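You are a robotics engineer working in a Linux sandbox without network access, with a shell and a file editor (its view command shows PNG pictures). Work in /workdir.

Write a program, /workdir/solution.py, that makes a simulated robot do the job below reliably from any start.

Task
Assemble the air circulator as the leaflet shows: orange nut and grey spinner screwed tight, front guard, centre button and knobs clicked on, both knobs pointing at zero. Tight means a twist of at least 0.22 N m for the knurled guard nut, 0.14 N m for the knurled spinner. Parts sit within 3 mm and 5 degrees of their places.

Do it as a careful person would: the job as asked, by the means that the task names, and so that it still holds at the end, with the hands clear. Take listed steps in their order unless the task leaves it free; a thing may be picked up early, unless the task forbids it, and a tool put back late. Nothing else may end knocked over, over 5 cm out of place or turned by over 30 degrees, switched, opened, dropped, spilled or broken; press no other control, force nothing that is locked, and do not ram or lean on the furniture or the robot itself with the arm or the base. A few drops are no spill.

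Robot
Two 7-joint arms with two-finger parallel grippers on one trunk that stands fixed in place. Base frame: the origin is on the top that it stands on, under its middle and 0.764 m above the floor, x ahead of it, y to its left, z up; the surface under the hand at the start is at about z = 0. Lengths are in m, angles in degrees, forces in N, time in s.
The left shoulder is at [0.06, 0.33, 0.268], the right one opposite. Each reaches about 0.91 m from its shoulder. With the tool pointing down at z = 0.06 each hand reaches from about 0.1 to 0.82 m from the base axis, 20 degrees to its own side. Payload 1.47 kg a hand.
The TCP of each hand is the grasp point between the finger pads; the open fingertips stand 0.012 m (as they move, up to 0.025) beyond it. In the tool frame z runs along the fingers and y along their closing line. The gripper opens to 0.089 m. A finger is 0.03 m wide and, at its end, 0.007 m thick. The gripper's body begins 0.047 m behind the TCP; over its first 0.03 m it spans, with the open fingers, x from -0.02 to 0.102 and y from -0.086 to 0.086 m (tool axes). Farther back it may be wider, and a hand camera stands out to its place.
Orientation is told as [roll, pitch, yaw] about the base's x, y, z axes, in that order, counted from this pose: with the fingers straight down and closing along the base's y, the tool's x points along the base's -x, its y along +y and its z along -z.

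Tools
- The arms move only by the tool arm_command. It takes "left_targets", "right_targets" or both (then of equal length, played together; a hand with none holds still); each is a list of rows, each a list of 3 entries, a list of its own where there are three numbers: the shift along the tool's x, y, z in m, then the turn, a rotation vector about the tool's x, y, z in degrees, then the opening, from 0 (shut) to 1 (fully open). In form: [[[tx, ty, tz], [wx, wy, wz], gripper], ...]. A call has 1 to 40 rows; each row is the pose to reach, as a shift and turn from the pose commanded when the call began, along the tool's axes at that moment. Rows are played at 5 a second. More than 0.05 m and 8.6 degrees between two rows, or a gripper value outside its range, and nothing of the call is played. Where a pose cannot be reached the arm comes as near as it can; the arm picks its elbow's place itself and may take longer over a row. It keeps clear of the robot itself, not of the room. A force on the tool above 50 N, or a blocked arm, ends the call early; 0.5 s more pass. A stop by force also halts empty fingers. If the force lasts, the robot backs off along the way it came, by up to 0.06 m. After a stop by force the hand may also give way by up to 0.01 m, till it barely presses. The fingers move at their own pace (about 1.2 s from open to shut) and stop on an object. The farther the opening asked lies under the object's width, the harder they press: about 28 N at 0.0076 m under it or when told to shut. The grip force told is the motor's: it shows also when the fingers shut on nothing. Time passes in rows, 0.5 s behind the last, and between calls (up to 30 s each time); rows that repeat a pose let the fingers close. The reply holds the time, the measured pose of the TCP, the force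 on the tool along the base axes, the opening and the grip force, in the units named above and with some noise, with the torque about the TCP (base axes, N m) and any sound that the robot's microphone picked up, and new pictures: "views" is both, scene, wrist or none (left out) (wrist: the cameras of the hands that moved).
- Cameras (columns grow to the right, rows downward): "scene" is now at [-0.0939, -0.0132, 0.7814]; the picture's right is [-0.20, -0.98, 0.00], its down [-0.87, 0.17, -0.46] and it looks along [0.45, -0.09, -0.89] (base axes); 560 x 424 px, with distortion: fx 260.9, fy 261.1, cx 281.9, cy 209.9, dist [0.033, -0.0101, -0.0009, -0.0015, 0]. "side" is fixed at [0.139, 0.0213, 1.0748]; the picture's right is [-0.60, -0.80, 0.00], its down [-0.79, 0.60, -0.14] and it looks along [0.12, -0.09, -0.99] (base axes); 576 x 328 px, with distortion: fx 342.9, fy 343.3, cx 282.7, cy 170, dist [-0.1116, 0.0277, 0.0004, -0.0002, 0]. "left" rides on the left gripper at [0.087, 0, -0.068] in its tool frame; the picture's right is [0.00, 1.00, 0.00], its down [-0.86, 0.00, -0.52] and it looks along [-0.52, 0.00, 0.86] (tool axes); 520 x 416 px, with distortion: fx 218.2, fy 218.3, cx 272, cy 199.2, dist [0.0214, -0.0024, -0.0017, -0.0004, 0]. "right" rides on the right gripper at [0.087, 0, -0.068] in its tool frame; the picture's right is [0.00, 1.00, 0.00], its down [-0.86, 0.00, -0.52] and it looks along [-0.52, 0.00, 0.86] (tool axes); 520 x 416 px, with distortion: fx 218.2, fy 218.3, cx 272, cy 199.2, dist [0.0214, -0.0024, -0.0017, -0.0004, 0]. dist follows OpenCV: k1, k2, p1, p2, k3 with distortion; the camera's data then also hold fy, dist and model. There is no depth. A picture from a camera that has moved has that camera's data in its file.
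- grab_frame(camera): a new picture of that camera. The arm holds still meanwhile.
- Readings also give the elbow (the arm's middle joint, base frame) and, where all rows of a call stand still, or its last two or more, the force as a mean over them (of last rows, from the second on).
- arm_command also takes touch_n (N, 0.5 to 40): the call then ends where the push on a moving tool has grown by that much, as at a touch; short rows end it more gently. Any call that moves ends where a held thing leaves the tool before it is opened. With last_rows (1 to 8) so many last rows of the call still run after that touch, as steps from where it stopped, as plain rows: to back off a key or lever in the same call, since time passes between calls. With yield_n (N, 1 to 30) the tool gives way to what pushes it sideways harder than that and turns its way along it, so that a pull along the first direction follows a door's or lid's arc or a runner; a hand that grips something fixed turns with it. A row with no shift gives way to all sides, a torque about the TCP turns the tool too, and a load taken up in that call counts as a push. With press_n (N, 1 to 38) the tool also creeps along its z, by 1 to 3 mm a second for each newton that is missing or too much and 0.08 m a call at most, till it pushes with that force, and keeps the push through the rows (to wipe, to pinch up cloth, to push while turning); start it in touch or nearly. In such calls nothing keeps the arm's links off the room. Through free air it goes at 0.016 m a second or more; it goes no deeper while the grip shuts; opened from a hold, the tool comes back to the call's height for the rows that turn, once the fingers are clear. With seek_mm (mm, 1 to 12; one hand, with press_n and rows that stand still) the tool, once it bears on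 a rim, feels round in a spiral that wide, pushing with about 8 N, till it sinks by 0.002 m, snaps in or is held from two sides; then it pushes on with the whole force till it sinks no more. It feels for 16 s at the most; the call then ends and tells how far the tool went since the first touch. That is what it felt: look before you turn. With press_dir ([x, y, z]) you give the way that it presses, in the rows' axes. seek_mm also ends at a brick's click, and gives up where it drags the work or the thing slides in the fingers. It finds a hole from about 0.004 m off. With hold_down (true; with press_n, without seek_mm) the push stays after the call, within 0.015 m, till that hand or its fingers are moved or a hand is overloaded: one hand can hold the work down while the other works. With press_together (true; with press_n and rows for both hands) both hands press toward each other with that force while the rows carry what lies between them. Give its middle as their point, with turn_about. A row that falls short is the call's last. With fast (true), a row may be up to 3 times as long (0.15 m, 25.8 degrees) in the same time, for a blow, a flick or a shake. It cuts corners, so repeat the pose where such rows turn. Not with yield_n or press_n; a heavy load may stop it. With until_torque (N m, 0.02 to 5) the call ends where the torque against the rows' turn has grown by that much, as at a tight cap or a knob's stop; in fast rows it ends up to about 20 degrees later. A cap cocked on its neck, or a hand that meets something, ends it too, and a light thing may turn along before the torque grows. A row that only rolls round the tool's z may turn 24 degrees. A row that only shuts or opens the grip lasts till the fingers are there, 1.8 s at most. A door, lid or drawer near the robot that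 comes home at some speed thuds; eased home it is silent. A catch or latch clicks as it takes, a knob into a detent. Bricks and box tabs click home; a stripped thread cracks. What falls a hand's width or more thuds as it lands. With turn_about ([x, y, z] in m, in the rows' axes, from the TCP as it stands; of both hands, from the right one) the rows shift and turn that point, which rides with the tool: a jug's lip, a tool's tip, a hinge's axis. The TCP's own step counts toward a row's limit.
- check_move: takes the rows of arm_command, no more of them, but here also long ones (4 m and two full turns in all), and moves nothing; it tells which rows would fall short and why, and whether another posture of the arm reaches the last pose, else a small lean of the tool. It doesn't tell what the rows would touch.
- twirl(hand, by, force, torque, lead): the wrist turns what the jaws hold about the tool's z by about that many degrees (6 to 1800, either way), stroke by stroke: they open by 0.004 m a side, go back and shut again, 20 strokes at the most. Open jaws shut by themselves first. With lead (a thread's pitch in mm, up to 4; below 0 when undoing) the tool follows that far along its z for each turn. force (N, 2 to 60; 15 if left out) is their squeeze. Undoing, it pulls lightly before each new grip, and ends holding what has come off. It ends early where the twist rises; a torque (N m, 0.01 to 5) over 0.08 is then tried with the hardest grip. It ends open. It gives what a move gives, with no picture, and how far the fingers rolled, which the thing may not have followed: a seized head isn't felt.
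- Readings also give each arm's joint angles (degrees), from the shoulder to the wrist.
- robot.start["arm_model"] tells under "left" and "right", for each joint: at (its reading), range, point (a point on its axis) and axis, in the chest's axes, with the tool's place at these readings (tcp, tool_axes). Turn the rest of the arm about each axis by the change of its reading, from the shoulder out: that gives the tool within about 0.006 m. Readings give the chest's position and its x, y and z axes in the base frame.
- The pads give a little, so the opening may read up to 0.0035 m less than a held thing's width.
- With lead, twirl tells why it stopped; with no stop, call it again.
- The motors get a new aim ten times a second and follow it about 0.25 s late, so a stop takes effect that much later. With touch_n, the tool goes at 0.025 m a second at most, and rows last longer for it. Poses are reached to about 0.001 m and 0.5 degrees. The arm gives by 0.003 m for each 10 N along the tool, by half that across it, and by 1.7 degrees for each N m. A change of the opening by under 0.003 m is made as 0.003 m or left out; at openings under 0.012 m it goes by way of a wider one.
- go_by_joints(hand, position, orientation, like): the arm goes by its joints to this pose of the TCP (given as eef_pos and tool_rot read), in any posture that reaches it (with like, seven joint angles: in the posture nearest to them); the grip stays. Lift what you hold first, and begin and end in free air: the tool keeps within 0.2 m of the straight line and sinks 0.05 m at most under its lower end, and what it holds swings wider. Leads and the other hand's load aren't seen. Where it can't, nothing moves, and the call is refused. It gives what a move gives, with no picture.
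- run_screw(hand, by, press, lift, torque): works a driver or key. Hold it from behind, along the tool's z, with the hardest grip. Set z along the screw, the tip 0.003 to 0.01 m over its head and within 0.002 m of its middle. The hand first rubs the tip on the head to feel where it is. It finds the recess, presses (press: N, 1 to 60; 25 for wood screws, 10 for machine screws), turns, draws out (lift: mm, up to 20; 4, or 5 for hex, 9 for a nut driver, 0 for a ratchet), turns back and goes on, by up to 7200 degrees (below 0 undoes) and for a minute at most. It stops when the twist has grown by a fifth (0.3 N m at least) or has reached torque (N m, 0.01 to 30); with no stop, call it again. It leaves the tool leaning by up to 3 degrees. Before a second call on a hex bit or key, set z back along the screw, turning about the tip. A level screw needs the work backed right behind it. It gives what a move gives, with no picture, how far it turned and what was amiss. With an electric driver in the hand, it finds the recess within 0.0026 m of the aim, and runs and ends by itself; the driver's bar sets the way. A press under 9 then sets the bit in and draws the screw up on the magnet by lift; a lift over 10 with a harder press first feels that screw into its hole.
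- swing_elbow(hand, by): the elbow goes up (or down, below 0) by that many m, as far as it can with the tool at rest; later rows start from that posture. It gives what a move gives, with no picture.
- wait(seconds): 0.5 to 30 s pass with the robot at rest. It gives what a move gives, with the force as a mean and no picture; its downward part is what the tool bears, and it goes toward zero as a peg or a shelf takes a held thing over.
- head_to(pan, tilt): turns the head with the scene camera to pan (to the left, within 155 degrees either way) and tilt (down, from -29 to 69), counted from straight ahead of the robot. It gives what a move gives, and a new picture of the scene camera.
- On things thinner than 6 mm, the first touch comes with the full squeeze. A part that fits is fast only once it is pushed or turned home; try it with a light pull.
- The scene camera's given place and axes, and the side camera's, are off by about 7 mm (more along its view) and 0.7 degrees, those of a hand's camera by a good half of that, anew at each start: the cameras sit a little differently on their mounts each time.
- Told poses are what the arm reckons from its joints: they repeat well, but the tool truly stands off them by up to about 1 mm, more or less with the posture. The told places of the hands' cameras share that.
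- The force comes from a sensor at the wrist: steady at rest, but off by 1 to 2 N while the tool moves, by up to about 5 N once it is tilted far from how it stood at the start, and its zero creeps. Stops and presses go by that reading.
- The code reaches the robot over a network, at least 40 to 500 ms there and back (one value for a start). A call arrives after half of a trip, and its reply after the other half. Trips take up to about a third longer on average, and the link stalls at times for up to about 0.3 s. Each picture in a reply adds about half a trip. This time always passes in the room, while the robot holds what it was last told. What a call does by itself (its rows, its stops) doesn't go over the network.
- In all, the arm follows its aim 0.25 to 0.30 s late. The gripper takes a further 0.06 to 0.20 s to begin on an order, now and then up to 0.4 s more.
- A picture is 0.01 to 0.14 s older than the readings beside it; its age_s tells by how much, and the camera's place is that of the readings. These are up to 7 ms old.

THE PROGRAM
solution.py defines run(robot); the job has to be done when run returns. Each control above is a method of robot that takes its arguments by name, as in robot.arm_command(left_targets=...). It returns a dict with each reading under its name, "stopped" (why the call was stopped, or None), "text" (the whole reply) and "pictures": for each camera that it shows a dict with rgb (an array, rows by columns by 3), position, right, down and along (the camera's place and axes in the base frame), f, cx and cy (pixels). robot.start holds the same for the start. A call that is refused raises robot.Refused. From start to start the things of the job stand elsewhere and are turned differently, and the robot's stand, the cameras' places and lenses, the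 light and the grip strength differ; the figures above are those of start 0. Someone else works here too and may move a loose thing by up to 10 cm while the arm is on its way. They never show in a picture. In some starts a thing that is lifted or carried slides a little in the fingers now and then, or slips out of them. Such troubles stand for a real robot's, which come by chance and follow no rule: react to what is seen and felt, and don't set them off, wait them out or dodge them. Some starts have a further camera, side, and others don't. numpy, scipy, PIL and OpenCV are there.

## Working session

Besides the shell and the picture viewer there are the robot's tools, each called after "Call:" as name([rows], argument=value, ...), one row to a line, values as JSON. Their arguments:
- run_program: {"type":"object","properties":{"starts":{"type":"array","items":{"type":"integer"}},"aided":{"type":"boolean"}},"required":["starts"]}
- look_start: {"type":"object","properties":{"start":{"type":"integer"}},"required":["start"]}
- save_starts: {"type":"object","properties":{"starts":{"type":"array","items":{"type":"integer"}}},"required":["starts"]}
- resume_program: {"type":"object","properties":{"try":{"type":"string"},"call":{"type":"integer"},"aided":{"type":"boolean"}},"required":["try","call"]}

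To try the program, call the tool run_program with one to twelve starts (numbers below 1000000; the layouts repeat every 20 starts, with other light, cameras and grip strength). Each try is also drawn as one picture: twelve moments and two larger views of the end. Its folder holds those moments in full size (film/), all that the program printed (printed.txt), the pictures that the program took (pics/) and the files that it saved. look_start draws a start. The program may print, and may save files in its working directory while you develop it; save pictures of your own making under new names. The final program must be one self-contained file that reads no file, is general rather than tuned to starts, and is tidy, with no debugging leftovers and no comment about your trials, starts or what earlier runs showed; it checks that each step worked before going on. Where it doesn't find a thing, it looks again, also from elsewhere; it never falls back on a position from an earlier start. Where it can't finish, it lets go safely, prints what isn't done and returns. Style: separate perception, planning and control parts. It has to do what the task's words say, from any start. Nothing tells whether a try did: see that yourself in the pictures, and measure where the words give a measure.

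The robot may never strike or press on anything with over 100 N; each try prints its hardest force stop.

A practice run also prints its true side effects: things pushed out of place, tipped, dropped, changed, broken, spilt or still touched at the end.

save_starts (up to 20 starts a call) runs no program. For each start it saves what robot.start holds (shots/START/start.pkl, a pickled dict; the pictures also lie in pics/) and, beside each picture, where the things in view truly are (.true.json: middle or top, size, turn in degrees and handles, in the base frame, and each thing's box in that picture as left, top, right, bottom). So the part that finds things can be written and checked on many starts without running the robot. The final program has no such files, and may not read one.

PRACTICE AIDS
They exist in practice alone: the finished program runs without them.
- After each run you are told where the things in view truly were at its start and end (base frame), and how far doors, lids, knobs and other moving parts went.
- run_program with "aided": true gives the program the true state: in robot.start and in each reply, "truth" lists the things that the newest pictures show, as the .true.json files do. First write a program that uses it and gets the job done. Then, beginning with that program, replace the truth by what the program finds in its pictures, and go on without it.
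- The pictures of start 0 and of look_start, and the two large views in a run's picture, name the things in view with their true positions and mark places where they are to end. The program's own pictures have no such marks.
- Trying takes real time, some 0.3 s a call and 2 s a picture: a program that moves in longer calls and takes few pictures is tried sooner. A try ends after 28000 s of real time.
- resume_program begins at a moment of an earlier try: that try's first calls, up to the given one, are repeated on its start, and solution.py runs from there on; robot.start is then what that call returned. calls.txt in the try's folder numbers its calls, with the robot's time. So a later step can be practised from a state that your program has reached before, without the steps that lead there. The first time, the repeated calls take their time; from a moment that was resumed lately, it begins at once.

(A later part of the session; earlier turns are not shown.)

```bash
cd /workdir; cat src/50_hand.py src/52_workplace.py
```

```text
# ---------------------------------------------------------------------------------------------
# Control
# ---------------------------------------------------------------------------------------------

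class Trouble(Exception):
    """A step did not work out."""
    patience = 5    # how often the same trouble is borne


class Slip(Trouble):
    """A part left the fingers."""
    patience = 12


class Refusal(Trouble):
    """The robot would not make a move."""


class Knock(Trouble):
    """A hand ran into something."""


class Hand:
    """One arm with its gripper and its camera."""

    def __init__(self, robot, arm):
        self.robot, self.arm, self.side = robot, arm, arm.side
        self.reading = robot.start
        self.opening = FULL_OPENING     # as commanded
        self.grip = None                # how it holds what it holds
        self.dropped_at = None          # where that was when it slipped out
        self.mount = np.zeros(6)        # correction of the camera's place
        self.wood = None
        self.sounds = ""
        self.loaded = False

    def read(self, name):
        return np.array(self.reading[f"{self.side}_{name}"])

    @property
    def position(self):
        return self.read("eef_pos")

    @property
    def axes(self):
        return Rotation.from_euler("xyz", self.read("tool_rot"), degrees=True).as_matrix() @ FINGERS_DOWN

    @property
    def pose(self):
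        camera_side, closing_line, _ = self.axes.T
        heading = wrap(bearing(closing_line) + 90.0)
        return Pose(self.position, heading, bearing([camera_side @ unit(heading), -camera_side[2]]))

    @property
    def gap(self):
        return float(self.read("finger_gap"))

    def call(self, tool, may_stop=False, **arguments):
        """Uses one of the robot's tools; tells whether it stopped early, where it may."""
        try:
            self.reading = getattr(self.robot, tool)(**arguments)
        except self.robot.Refused as refused:
            raise Refusal(f"the {self.side} arm refused a move: {refused}") from refused
        self.sounds += " ".join(line for line in self.reading["text"].splitlines() if line.startswith("heard"))
        stopped = self.reading["stopped"] or ""
        emptied = "left the tool" in stopped
        if self.grip is not None and (emptied or self.gap < 0.2 * self.grip.part.width):
            lost, self.dropped_at, self.grip = self.grip.part, self.grip.place(self.pose), None
            raise Slip(f"the {lost.name} slipped out of the fingers")
        if stopped and not emptied and not may_stop:
            raise Knock(f"the {self.side} hand was {stopped}")
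        return bool(stopped)

    def look(self):
        view = View(self.robot.grab_frame(camera=self.side)["pictures"][self.side], self.mount, self.wood)
        self.wood = view.wood
        for faces in finger_blocks(self.gap):
            view.hide(self.position + block_points(faces) @ self.axes.T)
        return view

    def rest(self, seconds=0.5):
        self.call("wait", seconds=seconds)

    def rows(self, goal, step):
        shift = self.axes.T @ (goal.position - self.position)
        turn = Rotation.from_matrix(self.axes.T @ goal.axes).as_rotvec(degrees=True)
        count = int(np.ceil(max(np.linalg.norm(shift) / step, np.linalg.norm(turn) / 8.0, 1.0)))
        return [(share * shift, share * turn) for share in np.arange(1, count + 1) / count]

    def play(self, rows, **options):
        targets = [[list(map(float, shift)), list(map(float, turn)), self.opening / FULL_OPENING]
                   for shift, turn in rows]
        return self.call("arm_command", **{f"{self.side}_targets": targets}, **options)

    def stay(self, count=1, **options):
        return self.play([(np.zeros(3), np.zeros(3))] * count, **options)

    def open(self, opening):
        self.grip, before, self.opening = None, self.opening, min(opening, FULL_OPENING)
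        if self.opening != before:
            self.stay()

    def shut(self):
        self.opening = 0.0
        self.stay()

    def miss(self, goal):
        """How far the tool is from a pose; a degree counts as a millimetre."""
        turn = Rotation.from_matrix(self.axes.T @ goal.axes).magnitude()
        return max(np.linalg.norm(goal.position - self.position), 0.001 * np.degrees(turn))

    def move(self, goal, within=0.003, step=0.025):
        """Goes straight to a pose, and corrects till it is there."""
        for _ in range(3):
            if self.miss(goal) <= within:
                return
            self.play(self.rows(goal, step)[:40])
        if self.miss(goal) > max(within, 0.004):
            raise Trouble(f"the {self.side} hand cannot get to where it is needed")

    def swing(self, goal):
        """Goes round the arm's base to a pose, by its joints, so that the elbow stays up."""
        for pose in self.arm.path(self.pose, goal, 0.15, 80.0):
            joints, reached = self.arm.solve([pose])
            orientation = Rotation.from_matrix(pose.axes @ FINGERS_DOWN).as_euler("xyz", degrees=True)
            if reached[0]:
                with suppress(Refusal):
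                    self.call("go_by_joints", hand=self.side, position=pose.position.tolist(),
                              orientation=orientation.tolist(), like=joints[0].tolist())
                    continue
            for between in self.arm.path(self.pose, pose, 0.15, 40.0):
                self.play(self.rows(between, 0.04))

    def feel(self, goal, way=-UP, step=0.002, force=3.0):
        """Lines up with a pose, then goes slowly this way toward it; tells whether it touched something."""
        shift, turn = self.rows(goal, 1.0)[-1]
        way = self.axes.T @ way
        left = np.linspace(shift @ way, 0.0, int(np.clip(shift @ way / step, 1, 40)) + 1)[1:]
        return self.play([(shift - distance * way, turn) for distance in left], touch_n=force, may_stop=True)

    def holds_fast(self):
        """Tries what the fingers are shut on with a light pull, and goes back; tells whether it stayed."""
        start = self.pose
        fast = self.feel(start.shifted(0.006 * UP), UP)
        self.move(start, within=0.001)
        return fast

    def bear_on(self, goal):
        """Goes down onto something and at once a little farther, since a light thing wanders under a bare touch."""
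        self.play(self.rows(goal.shifted(-0.003 * UP), 0.004), may_stop=True)

    def press(self, force):
        """Pushes straight down, giving way sideways."""
        self.stay(8, press_n=force, yield_n=1.0, press_dir=(-self.axes[2]).tolist(), may_stop=True)
        self.loaded = force > 1.0

    def settle(self, force):
        """Pushes till the tool sinks no more."""
        for _ in range(5):
            before = self.position[2]
            self.press(force)
            if before - self.position[2] < 0.0004:
                return

    def ease(self):
        """Takes off the load of a push, so that the tool does not spring when it comes free."""
        if self.loaded:
            self.press(1.0)

    def press_till_click(self, forces, beyond=0):
        """Pushes harder and harder, then beyond that by some millimetres; tells whether it clicked."""
        for force in forces:
            if "snap" not in self.sounds:
                self.press(force)
        for _ in range(beyond):
            if "snap" not in self.sounds and not self.reading["stopped"]:
                self.play([(-0.001 * self.axes[2], np.zeros(3))] * 2, may_stop=True)
        self.ease()
        return "snap" in self.sounds

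    def twirl(self, turns, lead, torque):
        """Screws on by up to so many turns; tells how many it made and whether the twist rose."""
        stopped = self.call("twirl", hand=self.side, by=360.0 * max(turns, -5.0), force=25.0, lead=lead,
                            torque=torque, may_stop=True)
        self.opening = self.gap
        return self.reading["fingers rolled"] / 360.0, stopped

    def twist(self):
        """The torque about the upright that the tool bears: the mean of the last reading and a new one."""
        last = self.read("moment")[2]
        self.rest()
        return float(last + self.read("moment")[2]) / 2


class Workplace:
    """Moves the hands clear of things, and keeps the scene up to date by looking."""

    def __init__(self, robot):
        self.robot = robot
        self.hands = [Hand(robot, Arm(robot.start, side)) for side in ("left", "right")]
        self.working = self.hands[0]
        self.scene = Scene()
        self.planner = Planner([hand.arm for hand in self.hands], self.scene)

    @property
    def idle(self):
        return next(hand for hand in self.hands if hand is not self.working)

    def outfit(self, hand):
        """Points on a hand and on what it holds, and the obstacles for them."""
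        points = hand_points(max(hand.opening, hand.gap), hand.grip)
        return points, self.scene.solids(self.scene.held if hand.grip else None)

    def travel(self, hand, goal):
        """Goes to a pose; a steep lean is given up before the hand travels, and taken up after."""
        for pose in (hand.pose, goal):
            if pose.steep:
                sweep = [pose] + hand.arm.path(pose, hand.arm.righted(pose))
                self.cross(hand, sweep[-1].at(self.planner.transit_height(sweep, *self.outfit(hand), pose.position[2])))
        self.cross(hand, goal)

    def cross(self, hand, goal):
        """Goes up, across and down to a pose: with a part, or at the end of its reach, no higher than it has to."""
        poses = [hand.pose] + hand.arm.path(hand.pose, goal)
        lowest, blind = min(hand.position[2], goal.position[2]), self.scene.stand is None
        height = 0.32 if blind else self.planner.transit_height(poses, *self.outfit(hand), lowest)
        raised = [pose.at(max(height, pose.position[2])) for pose in (hand.pose, goal)]
        if blind or hand.grip is None and hand.arm.solve(raised)[1].all():
            legs = [(raised[0].position[2], raised[1])]
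        else:
            legs = [(end.position[2], end) for end in self.planner.low_way(poses, *self.outfit(hand))]
        for height, end in legs:
            hand.move(hand.pose.at(height), within=0.005, step=0.04)
            hand.swing(end)
        hand.move(goal)

    def park(self, hand):
        if hand.miss(hand.arm.parking()) > 0.02:
            self.travel(hand, hand.arm.parking())

    def use(self, arm):
        """The hand of this arm, with the other one out of its way."""
        self.working = next(hand for hand in self.hands if hand.arm is arm)
        self.park(self.idle)
        return self.working

    def look_from(self, hand, point, roll):
        """A view from over a point; empty fingers open wide for it."""
        self.use(hand.arm)
        pose, (points, solids) = self.planner.viewpoint(hand.arm, point, roll), self.outfit(hand)
        points = np.vstack([points, hand_points(FULL_OPENING)])
        self.travel(hand, pose.at(self.planner.transit_height([pose], points, solids, point[2])))
        if hand.grip is None:
            hand.open(FULL_OPENING)
        return hand.look()

    def overview(self):
        """Finds the board and the stand roughly, with the head."""
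        for hand in self.hands:
            self.park(hand)
        for pan, tilt in ((0.0, 62.0), (-25.0, 58.0), (25.0, 58.0), (0.0, 48.0)):
            view = View(self.robot.head_to(pan=pan, tilt=tilt)["pictures"]["scene"])
            board = find_board([view])
            found = search([view], STAND, board, least=0.3) if board else []
            if found:
                self.scene.board = replace(board, half=np.maximum(board.half, BOARD_HALF))
                self.scene.stand = replace(found[0], yaw=stand_bearing([view], found[0].position))
                return
        raise Trouble("the motor stand is nowhere to be seen")

    def calibrate(self, hand):
        """Finds how the hand's camera sits, from views of the stand from all sides."""
        views = []
        for roll, aside, z in ((-80, 0.08, 0.27), (-130, 0.0, 0.2), (-40, 0.0, 0.2),
                               (40, 0.0, 0.2), (130, 0.0, 0.2), (80, -0.08, 0.27)):
            middle = self.scene.stand.to_base(np.array([-0.03, 0.0, z]))
            views.append(self.look_from(hand, middle + aside * unit(hand.arm.azimuth(middle) + 90.0), roll))
            if len(views) == 1:
                for found in recognise(views[0], STAND, around(self.scene.stand.position, 0.12), height=0.004):
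                    self.scene.stand = replace(found, position=at_height(found.position, BOARD_TOP))
        stand = fit(views, STAND.outlines, self.scene.stand, yaw=3.0, mount=hand.mount)
        if stand.quality < 0.55:
            hand.mount[:] = 0.0
            return False
        self.scene.stand = stand
        return True

    def board_view(self, hand, ahead, aside, roll):
        point = self.scene.board.place.to_base(np.array([ahead, aside * np.sign(hand.arm.base[1]), 0.32]))
        return self.look_from(hand, point, wrap(self.scene.board.place.yaw + roll - hand.arm.azimuth(point)))

    def prepare(self):
        """Gets to know the cameras and the place of everything."""
        self.overview()
        views = []
        for hand in self.hands:
            if not any(self.calibrate(hand) for _ in range(3)):
                raise Trouble("the motor stand does not show clearly")
            views.append(self.board_view(hand, 0.05, 0.19, 0.0))
        board = find_board(views)
        if board is not None and np.allclose(board.half, BOARD_HALF, atol=0.03):
            self.scene.board = board
        self.identify(views)
        self.survey()

    def sighting(self, views, item, area):
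        """The best place in this area at which the views show a part like this item and no other item."""
        scene, part = self.scene, item.part
        others = [scene.target(other, 0.0) if other.mounted else other.place.position for other in scene.items
                  if other.part is part and other is not item and other.place is not None]
        found = [place for view in views for place in recognise(view, part, area, 2)
                 if all(level_distance(place.position, other) > part.radius for other in others)]
        best = max(found, key=lambda place: place.quality, default=None)
        return best and replace(best, yaw=scene.board.place.yaw)

    def identify(self, views):
        """Gives the loose items whose places are not known those that show on the board in these views."""
        for item in self.scene.loose():
            item.place = item.place or self.sighting(views, item, self.scene.board)

    def tour(self):
        """Views of the board from more and more sides."""
        for spot in ((0.05, 0.19, 0), (0.0, 0.27, 60), (0.0, 0.10, -60), (-0.04, 0.25, -70), (0.08, 0.08, 50)):
            for hand in sorted(self.hands, key=lambda hand: hand.miss(hand.arm.parking()), reverse=True):
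                yield self.board_view(hand, *spot)

    def survey(self):
        """Looks on till every loose item is found."""
        views = self.tour()
        while unseen := [item for item in self.scene.loose() if item.place is None]:
            view = next(views, None)
            if view is None:
                raise Trouble(f"the {unseen[0].part.name} is nowhere to be seen")
            self.identify([view])

    def look_round(self, point):
        """Views of a point from three sides, with the hand that gets there best."""
        hand = min(self.hands, key=lambda hand: abs(hand.arm.radius(point) - 0.35) - 0.1 * (hand is self.working))
        rolls = (-115.0, 0.0, 115.0) if hand.arm.roll(hand.pose) < 0.0 else (115.0, 0.0, -115.0)
        return [self.look_from(hand, point, roll) for roll in rolls]

    def attitude(self, views, item, point):
        """An item's place near a point: at rest on the ground, unless it shows much better otherwise; or None."""
        scene, part = self.scene, item.part
        resting, free = examine(views, part, point, scene.ground(point)), examine(views, part, point)
        near = 0.012 + 0.6 * part.radius
        options = [(place.quality + bonus, place) for place, bonus in ((resting, 0.15), (free, 0.0))
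                   if np.linalg.norm(part.middle(place) - point) < near and scene.admits(item, place)]
        return max(options, key=lambda option: option[0])[1] if options else None

    def guesses(self, views, item, ruled_out):
        """Places anywhere on the table, in any attitude, at which the views may show this item; the likeliest first."""
        part, scene, last = item.part, self.scene, item.place.position
        table = Area(Place(at_height(scene.board.place.position, 0.004), scene.board.place.yaw), scene.board.half + 0.2)
        places = [self.attitude(views, item, point) for point in blobs(views, part, table, 8)
                  if all(np.linalg.norm(point - middle) > 0.015 for middle in ruled_out)]
        return sorted((place for place in places if place is not None and place.quality > 0.4),
                      key=lambda place: level_distance(place.position, last) - 2.0 * scene.credit(item, place))

    def sightings(self, item):
        """Places at which close views show a lost item, with the views: where it was, at the stand, anywhere."""
        part, last, views, ruled_out = item.part, item.place.position, [], []
        for more in (lambda: self.look_round(at_height(last, np.clip(last[2] + 0.15, 0.19, 0.3))),
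                     lambda: self.look_round(at_height(self.scene.stand.position, 0.3)), self.tour):
            views += more()
            for guess in self.guesses(views, item, ruled_out)[:2]:
                ruled_out.append(part.middle(guess))
                before, item.place = item.place, guess
                close = self.look_round(item.middle + (0.12 + part.radius) * UP)
                item.place, place = before, self.attitude(close, item, ruled_out[-1])
                if place is not None and place.quality > 0.5:
                    yield place, close

    def find(self, item):
        """Looks for a lost item till it shows beyond doubt; failing that, takes the best that was seen."""
        part, last, found = item.part, item.place, []
        for place, views in self.sightings(item):
            found.append((self.scene.credit(item, place), place, views))
            if found[-1][0] > 0.54:
                break
        if found:
            _, place, views = max(found, key=lambda sighting: sighting[0])
            if part.small and level_distance(place.position, self.scene.stand.position) < 0.12:
                self.follow_stand(views, 0.03)
            shift = np.linalg.norm(part.middle(place) - part.middle(last))
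            still_on_side = shift < 0.015 and max(abs(last.tilt - 90.0), abs(place.tilt - 90.0)) < 20.0
            ends_alike = still_on_side or part in (NUT, ROTOR)
            item.place = part.turned_over(place) if ends_alike and place.axes[:, 2] @ last.axes[:, 2] < 0.0 else place
            item.face_down = part is ROTOR and blade_sweep(views, item.place) < 0.0
            item.lost, item.astray = False, not self.lies_ready(views, item) or item.astray and shift < 0.008

    def lies_ready(self, views, item):
        """Whether an item stands upright on its socket or in plain view on the board; if so, it is placed exactly."""
        part, place, scene = item.part, item.place, self.scene
        if scene.on_socket(item):
            item.place = Place(at_height(place.position, scene.target(item, part.rests)[2]))
            return True
        if (place.tilt > 20.0 or abs(place.position[2] - BOARD_TOP) > 0.005
                or scene.board.inset(place.position) < 0.6 * part.radius):
            return False
        upright = Place(at_height(item.middle, BOARD_TOP))
        upright = fit(views, part.outlines, pull_in(views[-1], part.outlines, upright, 0.004))
        if upright.quality > 0.5:
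            item.place = upright
        return upright.quality > 0.5

    def locate(self, hand, item):
        """Measures where a loose item is, from where the hand stands."""
        view, part = hand.look(), item.part
        place = fit([view], part.outlines, pull_in(view, part.outlines, item.place, 0.006))
        if place.quality < 0.5:
            place = self.sighting([view], item, around(item.place.position, 0.13))
            if place is None or self.scene.ground(place.position) != self.scene.ground(item.place.position):
                item.astray = True
                raise Trouble(f"the {part.name} is not where it was")
        yaw = pointer_bearing(view, place.position) if part is KNOB else item.place.yaw
        if yaw is None:
            item.astray = True
            raise Trouble("the knob's pointer does not show")
        return replace(place, yaw=yaw)

    def stand_in(self, view, radius):
        """The stand as this view shows it, no farther than radius from where it was."""
        scene, outlines = self.scene, self.scene.stand_outlines()
        guess = pull_in(view, outlines, scene.stand, radius)
        if radius > 0.05 and not scene.guarded:
            guess = next(iter(recognise(view, STAND, around(scene.stand.position, radius))), guess)
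        stand = fit([view], outlines, guess, yaw=1e-3 if scene.guarded else 3.0)
        return replace(stand, position=at_height(stand.position, BOARD_TOP))

    def follow_stand(self, views, radius):
        """Takes the stand's place from the view that shows it best; tells whether one does."""
        stand = max((self.stand_in(view, radius) for view in views), key=lambda place: place.quality)
        if stand.quality > 0.42:
            self.scene.stand = stand
        return stand.quality > 0.42

    def inspect_stand(self, hand):
        """Measures where the stand is, and so that all on it sits right: from where the hand is, or from above."""
        above = at_height(self.scene.stand.position, 0.28)
        for view in chain([hand.look()], (self.look_from(hand, above, roll) for roll in (0.0, 90.0, -90.0))):
            if hand.grip is not None:
                view.hide(hand.position + hand.grip.points() @ hand.axes.T)
            if self.follow_stand([view], 0.004) or self.follow_stand([view], 0.12):
                return
        raise Trouble("the motor stand does not show as it should")

    def shows_seated(self, view, item):
        """Whether the item's colours or its outlines show on its seat."""
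        seat = Place(self.scene.target(item, item.part.seat))
        outlines = [outline for outline in item.part.outlines if not outline.hole]
        return bool(search([view], item.part, around(seat.position, 0.004), least=0.75)
                    or fit([view], outlines, pull_in(view, outlines, seat, 0.003)).quality > 0.4)
```

```bash
cd /workdir; cat src/10_geometry.py src/20_kit.py src/42_scene.py
```

```text
"""Assembles the air circulator: knobs, rear guard, nut, rotor, spinner, front guard, button.

The file has five parts: the kit's dimensions, perception, planning, control and the job itself.
Lengths are in metres, angles in degrees, forces in newtons; places are in the robot's base frame.
"""
from collections import Counter
from contextlib import suppress
from dataclasses import dataclass, replace
from functools import cache, cached_property
from itertools import chain, product

import cv2
import numpy as np
from scipy import ndimage
from scipy.optimize import least_squares
from scipy.spatial.transform import Rotation

UP = np.array([0.0, 0.0, 1.0])
HEAD_COLUMN = np.zeros(3)
FINGERS_DOWN = np.diag([-1.0, 1.0, -1.0])   # the tool's axes at roll = pitch = yaw = 0


def wrap(angle):
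    return (angle + 180.0) % 360.0 - 180.0


def unit(angle):
    """The level unit vector with this bearing."""
    return np.array([np.cos(np.radians(angle)), np.sin(np.radians(angle)), 0.0])


def bearing(vector):
    return float(np.degrees(np.arctan2(vector[1], vector[0])))


def normalised(vectors):
    return vectors / np.maximum(np.linalg.norm(vectors, axis=-1, keepdims=True), 1e-9)


def level_distance(a, b):
    return float(np.hypot(a[0] - b[0], a[1] - b[1]))


def at_height(point, z):
    return np.array([point[0], point[1], z], float)


def about_z(angle):
    return Rotation.from_euler("z", angle, degrees=True).as_matrix()


def tipping(tilt, heading):
    """The turn that tips an upright thing by this angle toward a bearing."""
    return Rotation.from_rotvec(tilt * unit(heading + 90.0), degrees=True)


@dataclass(frozen=True)
class Pose:
    """A tool pose with a level closing line.

    heading is the bearing of the camera's side of the tool; lean tips the wrist toward that side.
    """
    position: np.ndarray
    heading: float
    lean: float = 0.0

    @cached_property
    def axes(self):
        tipped = Rotation.from_euler("y", -self.lean, degrees=True).as_matrix()
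        return about_z(self.heading + 180.0) @ FINGERS_DOWN @ tipped

    def shifted(self, shift):
        return replace(self, position=self.position + shift)

    def at(self, z):
        return replace(self, position=at_height(self.position, z))

    def backed(self, distance):
        return self.shifted(-distance * self.axes[:, 2])

    @property
    def steep(self):
        """Whether it leans so far that the wrist cannot be trusted to turn it to any heading."""
        return abs(self.lean) > 28.0

    def resembles(self, other):
        return (np.linalg.norm(self.position - other.position) < 0.05
                and abs(wrap(self.heading - other.heading)) < 25.0 and abs(self.lean - other.lean) < 10.0)


# ---------------------------------------------------------------------------------------------
# The kit. Each part's frame has its origin at the middle of its foot; the stand's lies under the
# shaft, with x pointing from the knobs to the motor, which is the way to the dials' zero.
# ---------------------------------------------------------------------------------------------

@dataclass(frozen=True)
class Outline:
    """A convex edge of a part; the channel is higher inside it (sense 1) or outside (sense -1)."""
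    points: np.ndarray
    channel: str
    contrast: float
    sense: float = 1.0
    hole: bool = False
    cover: np.ndarray = None    # corners of a body that may hide it

    def shifted(self, shift):
        return replace(self, points=self.points + shift)


@dataclass(frozen=True)
class Band:
    """A ring round a part's axis, and the shares of a colour there that count as none and as all."""
    colour: str
    z: float
    radii: tuple
    shares: tuple = (0.3, 1.0)


@dataclass(frozen=True)
class Edge:
    """The silhouette of some rings (radius, height) of a part."""
    colour: str
    profile: tuple
    face: int = 0        # it lies on the top (1) or on the foot (-1), and shows only where that is turned up
    kind: str = "rim"    # the colour lies inside a rim and round a hole; a bore is dark
    weight: float = 1.0


@dataclass(frozen=True)
class Looks:
    """How a part shows however it lies: as a blob of colour round a point on its axis, and by its edges."""
    middle: float    # height of that point over the foot
    radii: tuple     # within which the first edge's colour shows, and beyond which it does not
    edges: tuple


@dataclass(frozen=True, eq=False)
class Part:
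    name: str
    body: tuple              # cylinders (radius, bottom, top, perhaps a bore) that enclose it
    bands: tuple
    outlines: tuple
    looks: Looks = None
    width: float = 0.0       # between the fingers
    opening: float = 0.0     # of the fingers as they come down
    tips: float = 0.0        # height of the fingertips over the foot in the grip
    wall: float = 0.0        # height up to which its side is straight, if it is small
    rim_grip: float = 0.0    # from the axis to the grip, if it is taken by its wall
    meets: float = 0.0       # height of its foot over the stand's where the two can first touch,
    rests: float = 0.0       # where it rests when put on loosely,
    seat: float = 0.0        # and where it is home
    click_top: float = 0.0   # for a push fit: height of the face to push on
    grip_push: float = 17.0  # and the hardest push that the grip on it bears
    lead: float = 0.0        # for a thread: its pitch in mm
    twist: float = 0.0       # and the torque to tighten it with, in N m

    @property
    def radius(self):
        return max(cylinder[0] for cylinder in self.body)

    @property
    def height(self):
        return max(cylinder[2] for cylinder in self.body)

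    @property
    def colour(self):
        return self.looks.edges[0].colour

    @property
    def lies_loose(self):
        return not self.lead and not self.click_top

    @property
    def small(self):
        """Whether it fits between the fingers as a whole."""
        return 2 * self.radius < FULL_OPENING

    @property
    def sides(self):
        """The sides of the hand on which its axis can lie in the grip."""
        return (1.0, -1.0) if self.rim_grip else (0.0,)

    def half_height(self, tilt):
        """The height of its middle where it touches the ground with this tilt."""
        return self.radius * abs(unit(tilt)[1]) + self.height / 2 * abs(unit(tilt)[0])

    def middle(self, place):
        return place.to_base(self.looks.middle * UP)

    def laid(self, spot, tilt, heading, yaw=0.0):
        """Its place where it rests on a spot, tilted this far toward a heading."""
        tip = tipping(tilt, heading)
        return Place(spot + self.half_height(tilt) * UP - tip.apply(self.height / 2 * UP), yaw, tip)

    def turned_over(self, place):
        return replace(place, position=place.to_base(self.height * UP), tip=place.tip * tipping(180.0, 0.0))

    def hull(self):
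        return np.vstack([rings((radius, bottom), (radius, top))[::4] for radius, bottom, top, *_ in self.body])


def rings(*profile):
    return np.array([r * unit(angle) + z * UP for r, z in profile for angle in range(0, 360, 5)])


def plate(back, front, side, corner, heights):
    centres = [(front - corner, side - corner), (back + corner, side - corner),
               (back + corner, corner - side), (front - corner, corner - side)]
    return np.array([at_height(centre, z) + corner * unit(90 * quarter + angle) for z in heights
                     for quarter, centre in enumerate(centres) for angle in range(0, 91, 10)])


BOARD_TOP, BOARD_HALF = 0.009, np.array([0.17, 0.38])
STAND_BACK, STAND_FRONT, STAND_SIDE, STAND_DECK = -0.1312, 0.055, 0.064, 0.028
PINS = (np.array([-0.1071, 0.0311, 0.0]), np.array([-0.1071, -0.0311, 0.0]))

STAND = Part(
    "stand", ((0.042, 0.0, 0.090), (0.0165, 0.090, 0.108), (0.005, 0.108, 0.146)),
    (Band("white", 0.107, (0.006, 0.014), (0.2, 0.9)), Band("teal", 0.09, (0.026, 0.036), (0.4, 1.0))),
    (Outline(plate(STAND_BACK, STAND_FRONT, STAND_SIDE, 0.023, (0.0238, 0.0128)), "cool", 0.08),
     Outline(rings((0.016, 0.1063), (0.0163, 0.090)), "red", 0.08)))
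KNOB = Part(
    "knob", ((0.0135, 0.0, 0.017),),
    (Band("white", 0.016, (0.0, 0.011)), Band("wood", 0.012, (0.020, 0.026))),
    (Outline(rings((0.0134, 0.0155), (0.0115, 0.017)), "pale", 0.15),),
    Looks(0.0085, (0.009, 0.019), (
        Edge("white", ((0.0134, 0.0), (0.0134, 0.0155), (0.0115, 0.017))), Edge("white", ((0.0128, 0.0165),), 1),
        Edge("white", ((0.0134, 0.0),), -1), Edge("white", ((0.0033, 0.0),), -1, "bore", 3.0))),
    width=0.0265, opening=0.050, tips=0.0025, wall=0.0155, meets=0.036, rests=0.0297, seat=0.0285, click_top=0.017,
    grip_push=0.0)
REAR_GUARD = Part(
    "rear guard", ((0.076, 0.0, 0.003), (0.0835, 0.003, 0.046, 0.0788)),
    (Band("white", 0.003, (0.020, 0.031)), Band("wood", 0.0, (0.0, 0.012), (0.1, 0.8)),
     Band("white", 0.046, (0.078, 0.084), (0.1, 0.8)), Band("wood", 0.01, (0.040, 0.070), (-0.2, 0.3))),
    (Outline(rings((0.0175, 0.003)), "pale", 0.15, -1, True), Outline(rings((0.0337, 0.003)), "pale", 0.15),
     Outline(rings((0.0828, 0.046)), "pale", 0.15)),
    Looks(0.002, (0.033, 0.040), (
        Edge("white", ((0.0337, 0.0), (0.0337, 0.003))), Edge("white", ((0.0175, 0.002),), 0, "hole"),
        Edge("white", ((0.0828, 0.041), (0.0828, 0.046))))),
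    width=0.0045, opening=0.030, tips=0.035, rim_grip=0.081, meets=0.146, rests=0.090, seat=0.090)
NUT = Part(
    "guard nut", ((0.026, 0.0, 0.012),),
    (Band("orange", 0.012, (0.018, 0.025), (0.2, 1.0)), Band("orange", 0.012, (0.0, 0.010), (0.8, 0.0)),
     Band("orange", 0.012, (0.034, 0.040), (0.6, 0.0))),
    (Outline(rings((0.026, 0.012)), "warm", 0.05), Outline(rings((0.0168, 0.012)), "warm", 0.05, -1, True)),
    Looks(0.006, (0.026, 0.032), (
        Edge("orange", ((0.026, 0.0), (0.026, 0.012))), Edge("orange", ((0.0168, 0.012),), 1, "hole"),
        Edge("orange", ((0.0168, 0.0),), -1, "hole"))),
    width=0.052, opening=0.072, tips=0.002, wall=0.012, meets=0.146, rests=0.100, seat=0.093, lead=1.2, twist=0.33)
ROTOR = Part(
    "rotor", ((0.067, 0.0, 0.019), (0.020, 0.0, 0.026)),
    (Band("blue", 0.026, (0.007, 0.019), (0.2, 1.0)), Band("blue", 0.015, (0.030, 0.055), (0.2, 0.7)),
     Band("blue", 0.015, (0.070, 0.082), (0.4, 0.0))),
    (Outline(rings((0.004, 0.026)), "pale", 0.15, -1, True), Outline(rings((0.0197, 0.026)), "pale", 0.08)),
    Looks(0.012, (0.060, 0.072), (
        Edge("blue", ((0.066, 0.013),), weight=0.5), Edge("blue", ((0.0197, 0.026),), 1),
        Edge("blue", ((0.004, 0.026),), 1, "hole", 5.0))),
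    width=0.040, opening=0.060, tips=0.020, meets=0.146, rests=0.109, seat=0.109)
SPINNER = Part(
    "spinner", ((0.015, 0.0, 0.020),),
    (Band("dark", 0.015, (0.0, 0.011)), Band("wood", 0.010, (0.022, 0.028))),
    (Outline(rings((0.015, 0.001), (0.0151, 0.012), (0.011, 0.0172), (0.005, 0.0195)), "red", 0.04, -1),),
    Looks(0.009, (0.010, 0.020), (
        Edge("dark", ((0.015, 0.0), (0.015, 0.012), (0.011, 0.0172), (0.005, 0.0195))),
        Edge("dark", ((0.0043, 0.0),), -1, "bore", 3.0))),
    width=0.0297, opening=0.055, tips=0.0055, wall=0.012, meets=0.146, rests=0.140, seat=0.135, lead=1.0, twist=0.20)
FRONT_GUARD = Part(
    "front guard", ((0.0885, 0.0, 0.037), (0.024, 0.0, 0.048), (0.005, 0.0, 0.058)),
    (Band("white", 0.048, (0.0, 0.021)), Band("teal", 0.008, (0.080, 0.088), (0.05, 0.55)),
     Band("wood", 0.03, (0.045, 0.070), (-0.3, 0.25))),
    (Outline(rings((0.0239, 0.0475)), "pale", 0.1), Outline(rings((0.0877, 0.001), (0.0877, 0.011)), "warm", 0.05, -1)),
    Looks(0.046, (0.022, 0.030), (
        Edge("white", ((0.024, 0.038), (0.024, 0.048))), Edge("white", ((0.024, 0.048),), 1),
        Edge("teal", ((0.0877, 0.0), (0.0877, 0.011))))),
    width=0.048, opening=0.064, tips=0.038, meets=0.137, rests=0.130, seat=0.129, click_top=0.058,
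    grip_push=38.0)
BUTTON = Part(
    "centre button", ((0.019, 0.0, 0.015),),
    (Band("orange", 0.011, (0.0, 0.015)), Band("orange", 0.011, (0.026, 0.032), (0.5, 0.0))),
    (Outline(rings((0.0191, 0.0098), (0.011, 0.0135)), "warm", 0.05),),
    Looks(0.007, (0.012, 0.024), (
        Edge("orange", ((0.0191, 0.0), (0.0191, 0.0098), (0.011, 0.0135))),
        Edge("orange", ((0.005, 0.0),), -1, "bore", 3.0))),
    width=0.0375, opening=0.060, tips=0.0025, wall=0.0098, meets=0.187, rests=0.1795, seat=0.178, click_top=0.015)


@dataclass(frozen=True)
class Solid:
    """An upright obstacle: a rectangle widened by a radius, between two heights; it may be a tube."""
    area: Area
    radius: float
    bottom: float
    top: float
    bore: float = -1.0

    def level_gap(self, points):
        outside = np.maximum(np.abs(self.area.place.to_local(points)[..., :2]) - self.area.half, 0.0)
        return np.sqrt(outside[..., 0] ** 2 + outside[..., 1] ** 2) - self.radius

    def distance(self, points):
        gap = self.level_gap(points)
        level = np.maximum(np.maximum(gap, self.bore - self.radius - gap), 0.0)
        upright = np.maximum(np.maximum(points[..., 2] - self.top, self.bottom - points[..., 2]), 0.0)
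        return np.sqrt(level ** 2 + upright ** 2)


def cylinders(part, place):
    foot = place.position
    if place.tilt > 5.0:
        hull, middle = place.to_base(part.hull()), place.to_base(part.height / 2 * UP)
        spread = np.linalg.norm((hull - middle)[:, :2], axis=1).max()
        return [Solid(around(middle, 0.0), spread, -1.0, hull[:, 2].max())]
    return [Solid(around(foot, 0.0), radius, foot[2] + bottom, foot[2] + top, *bore)
            for radius, bottom, top, *bore in part.body]


def block(place, xs, ys, top):
    middle = Place(place.to_base(np.array([np.mean(xs), np.mean(ys), 0.0])), place.yaw)
    return Solid(Area(middle, np.abs([xs[1] - xs[0], ys[1] - ys[0]]) / 2), 0.0, -1.0, place.position[2] + top)


@dataclass(eq=False)
class Item:
    """One piece of the kit: where it goes in the stand's frame, and where it lies until then."""
    part: Part
    socket: np.ndarray
    place: Place = None
    lost: bool = False         # it has to be looked for, from that place on
    astray: bool = False       # it lies so that it cannot be mounted from there
    face_down: bool = False    # it lies as if upright, but shows its back
    put_off: bool = False      # it could not be got back so far
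    moves: int = 0             # how often it was moved to get it back
    turns: float = 0.0         # how far it is screwed on
    mounted: bool = False

    @property
    def middle(self):
        return self.part.middle(self.place)


class Scene:
    """What is known of the workplace."""

    def __init__(self):
        self.board = None
        self.stand = None
        self.held = None    # the item that a hand went for last
        self.snags = []     # poses at which something went wrong
        self.items = [Item(KNOB, pin) for pin in PINS] + [
            Item(part, np.zeros(3)) for part in (REAR_GUARD, NUT, ROTOR, SPINNER, FRONT_GUARD, BUTTON)]

    def loose(self):
        return [item for item in self.items if not item.mounted]

    def item(self, part):
        return next(item for item in self.items if item.part is part)

    def target(self, item, height):
        return self.stand.to_base(item.socket + height * UP)

    def on_socket(self, item):
        """Whether an item sits on its pin or on the shaft, fast or not."""
        offset = item.place.position - self.target(item, (item.part.rests + item.part.seat) / 2)
        return np.hypot(*offset[:2]) < 0.005 and abs(offset[2]) < 0.009 and item.place.tilt < 10.0

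    def on_stand(self, item):
        return item.mounted or item.place is not None and not item.lost and self.on_socket(item)

    @property
    def deck(self):
        middle = np.array([(STAND_BACK + STAND_FRONT) / 2, 0.0, STAND_DECK])
        return Area(Place(self.stand.to_base(middle), self.stand.yaw), np.array([STAND_FRONT - middle[0], STAND_SIDE]))

    def ground(self, point):
        """The height of the surface under a point."""
        return max([0.0] + [area.place.position[2] for area in (self.board, self.deck) if area.inset(point) > 0.0])

    def things(self, without=None, ahead=False):
        """The kit as obstacles; with ahead, also the parts that will be on the stand before this item's turn."""
        solids = cylinders(STAND, self.stand) + [
            block(self.stand, (STAND_BACK, STAND_FRONT), (-STAND_SIDE, STAND_SIDE), STAND_DECK),
            block(self.stand, (-0.022, 0.022), (-0.058, 0.058), 0.080)]
        for item in self.items:
            if item is without:
                ahead = False
                continue
            if item.mounted or ahead:
                solids += cylinders(item.part, Place(self.target(item, item.part.seat)))
            if not item.mounted and item.place is not None:
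                solids += cylinders(item.part, item.place)
        return solids

    def surroundings(self, item):
        """Room left for what stands round the board: the leaflet behind it, tools at its ends.

        Where an item has strayed off the board, the table is taken to be bare that far.
        """
        place, (depth, length) = self.board.place, self.board.half
        bare = np.zeros(2)
        if item is not None and item.astray and self.board.inset(item.middle) < 0.03:
            bare = np.maximum(np.abs(place.to_local(item.middle)[:2]) + 0.045 - self.board.half, 0.0)
        behind = [block(place, (depth + gap, 1.0), (-1.5, 1.5), top)
                  for gap, top in ((0.01 + bare[0], 0.07), (0.05, 0.16), (0.10, 0.27))]
        beside = [block(place, (-depth, 1.0), (side * (length + gap), side * 1.5), top)
                  for gap, top in ((0.02 + bare[1], 0.07), (0.15, 0.24)) for side in (-1, 1)]
        return behind + beside

    def solids(self, without=None, ahead=False):
        return self.things(without, ahead) + self.surroundings(without)

    def where(self, item):
        return Place(self.target(item, item.part.seat)) if item.mounted else item.place

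    def blocker(self, item):
        """The nearest item that may be in the way of the fingers, or hide a lost one, and can be moved; or None."""
        last = [other for other in self.items if other.mounted][-1:]
        movable = [other for other in self.items if other is not item and not other.lost and not other.astray
                   and (not other.mounted or other in last and other.part.lies_loose)]
        gaps = [level_distance(item.middle, self.where(other).position) - other.part.radius for other in movable]
        return movable[np.argmin(gaps)] if min(gaps, default=np.inf) < item.part.radius + 0.03 else None

    def admits(self, item, place):
        """Whether an item can lie like this: not in the ground or in another item, and flat or else propped."""
        part, hull = item.part, place.to_base(item.part.hull())
        air = hull[:, 2].min() - self.ground(hull.mean(0))
        propped = min(solid.distance(np.vstack([hull, place.position])).min() for solid in self.things(item)) < 0.01
        flat = part.small or abs(place.axes[2, 2]) > 0.85
        return air > -0.012 - 0.15 * part.radius and (propped or air < 0.008 and flat) and not self.taken(item, place)

    def taken(self, item, place):
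        """Whether another item, or the stand's white boss, which might pass for this item, is at this place."""
        part, middle = item.part, item.part.middle(place)
        for other in self.items:
            if other is not item and not other.lost and (other.part.colour == part.colour or other.part is KNOB):
                near = other.part.radius + part.radius / 2 if other.part.small and part.small else 0.012
                if np.linalg.norm(other.part.middle(self.where(other)) - middle) < near:
                    return True
        return part is KNOB and level_distance(middle, self.stand.position) < 0.012

    def credit(self, item, place):
        """How sure a sighting is: a small grey part is easily mistaken, except on the bare board."""
        part, middle = item.part, item.part.middle(place)
        bare = self.board.inset(middle) > 0.0 and min(solid.level_gap(middle) for solid in self.things(item)) > 0.0
        return place.quality - (0.15 if part in (KNOB, SPINNER) and not bare else 0.0)

    def stand_outlines(self):
        """The edges that show of the stand and of what is on it, in the stand's frame."""
        plate_edge, boss_edge = STAND.outlines
        cover = STAND.hull()
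        outlines = [replace(plate_edge, cover=cover[cover[:, 2] > STAND_DECK]), boss_edge]
        for item in self.items:
            if self.on_stand(item):
                part = item.part
                if part is REAR_GUARD:
                    outlines = [boss_edge]
                elif part is not KNOB:
                    outlines = [edge for edge in outlines if edge.points[:, 0].max() > part.radius]
                foot = item.socket + (part.seat if item.mounted else part.rests) * UP
                outlines += [edge.shifted(foot) for edge in part.outlines if not edge.hole]
        return outlines

    @property
    def guarded(self):
        """Whether the rear guard is on, which hides the stand's foot."""
        return self.on_stand(self.item(REAR_GUARD))
```

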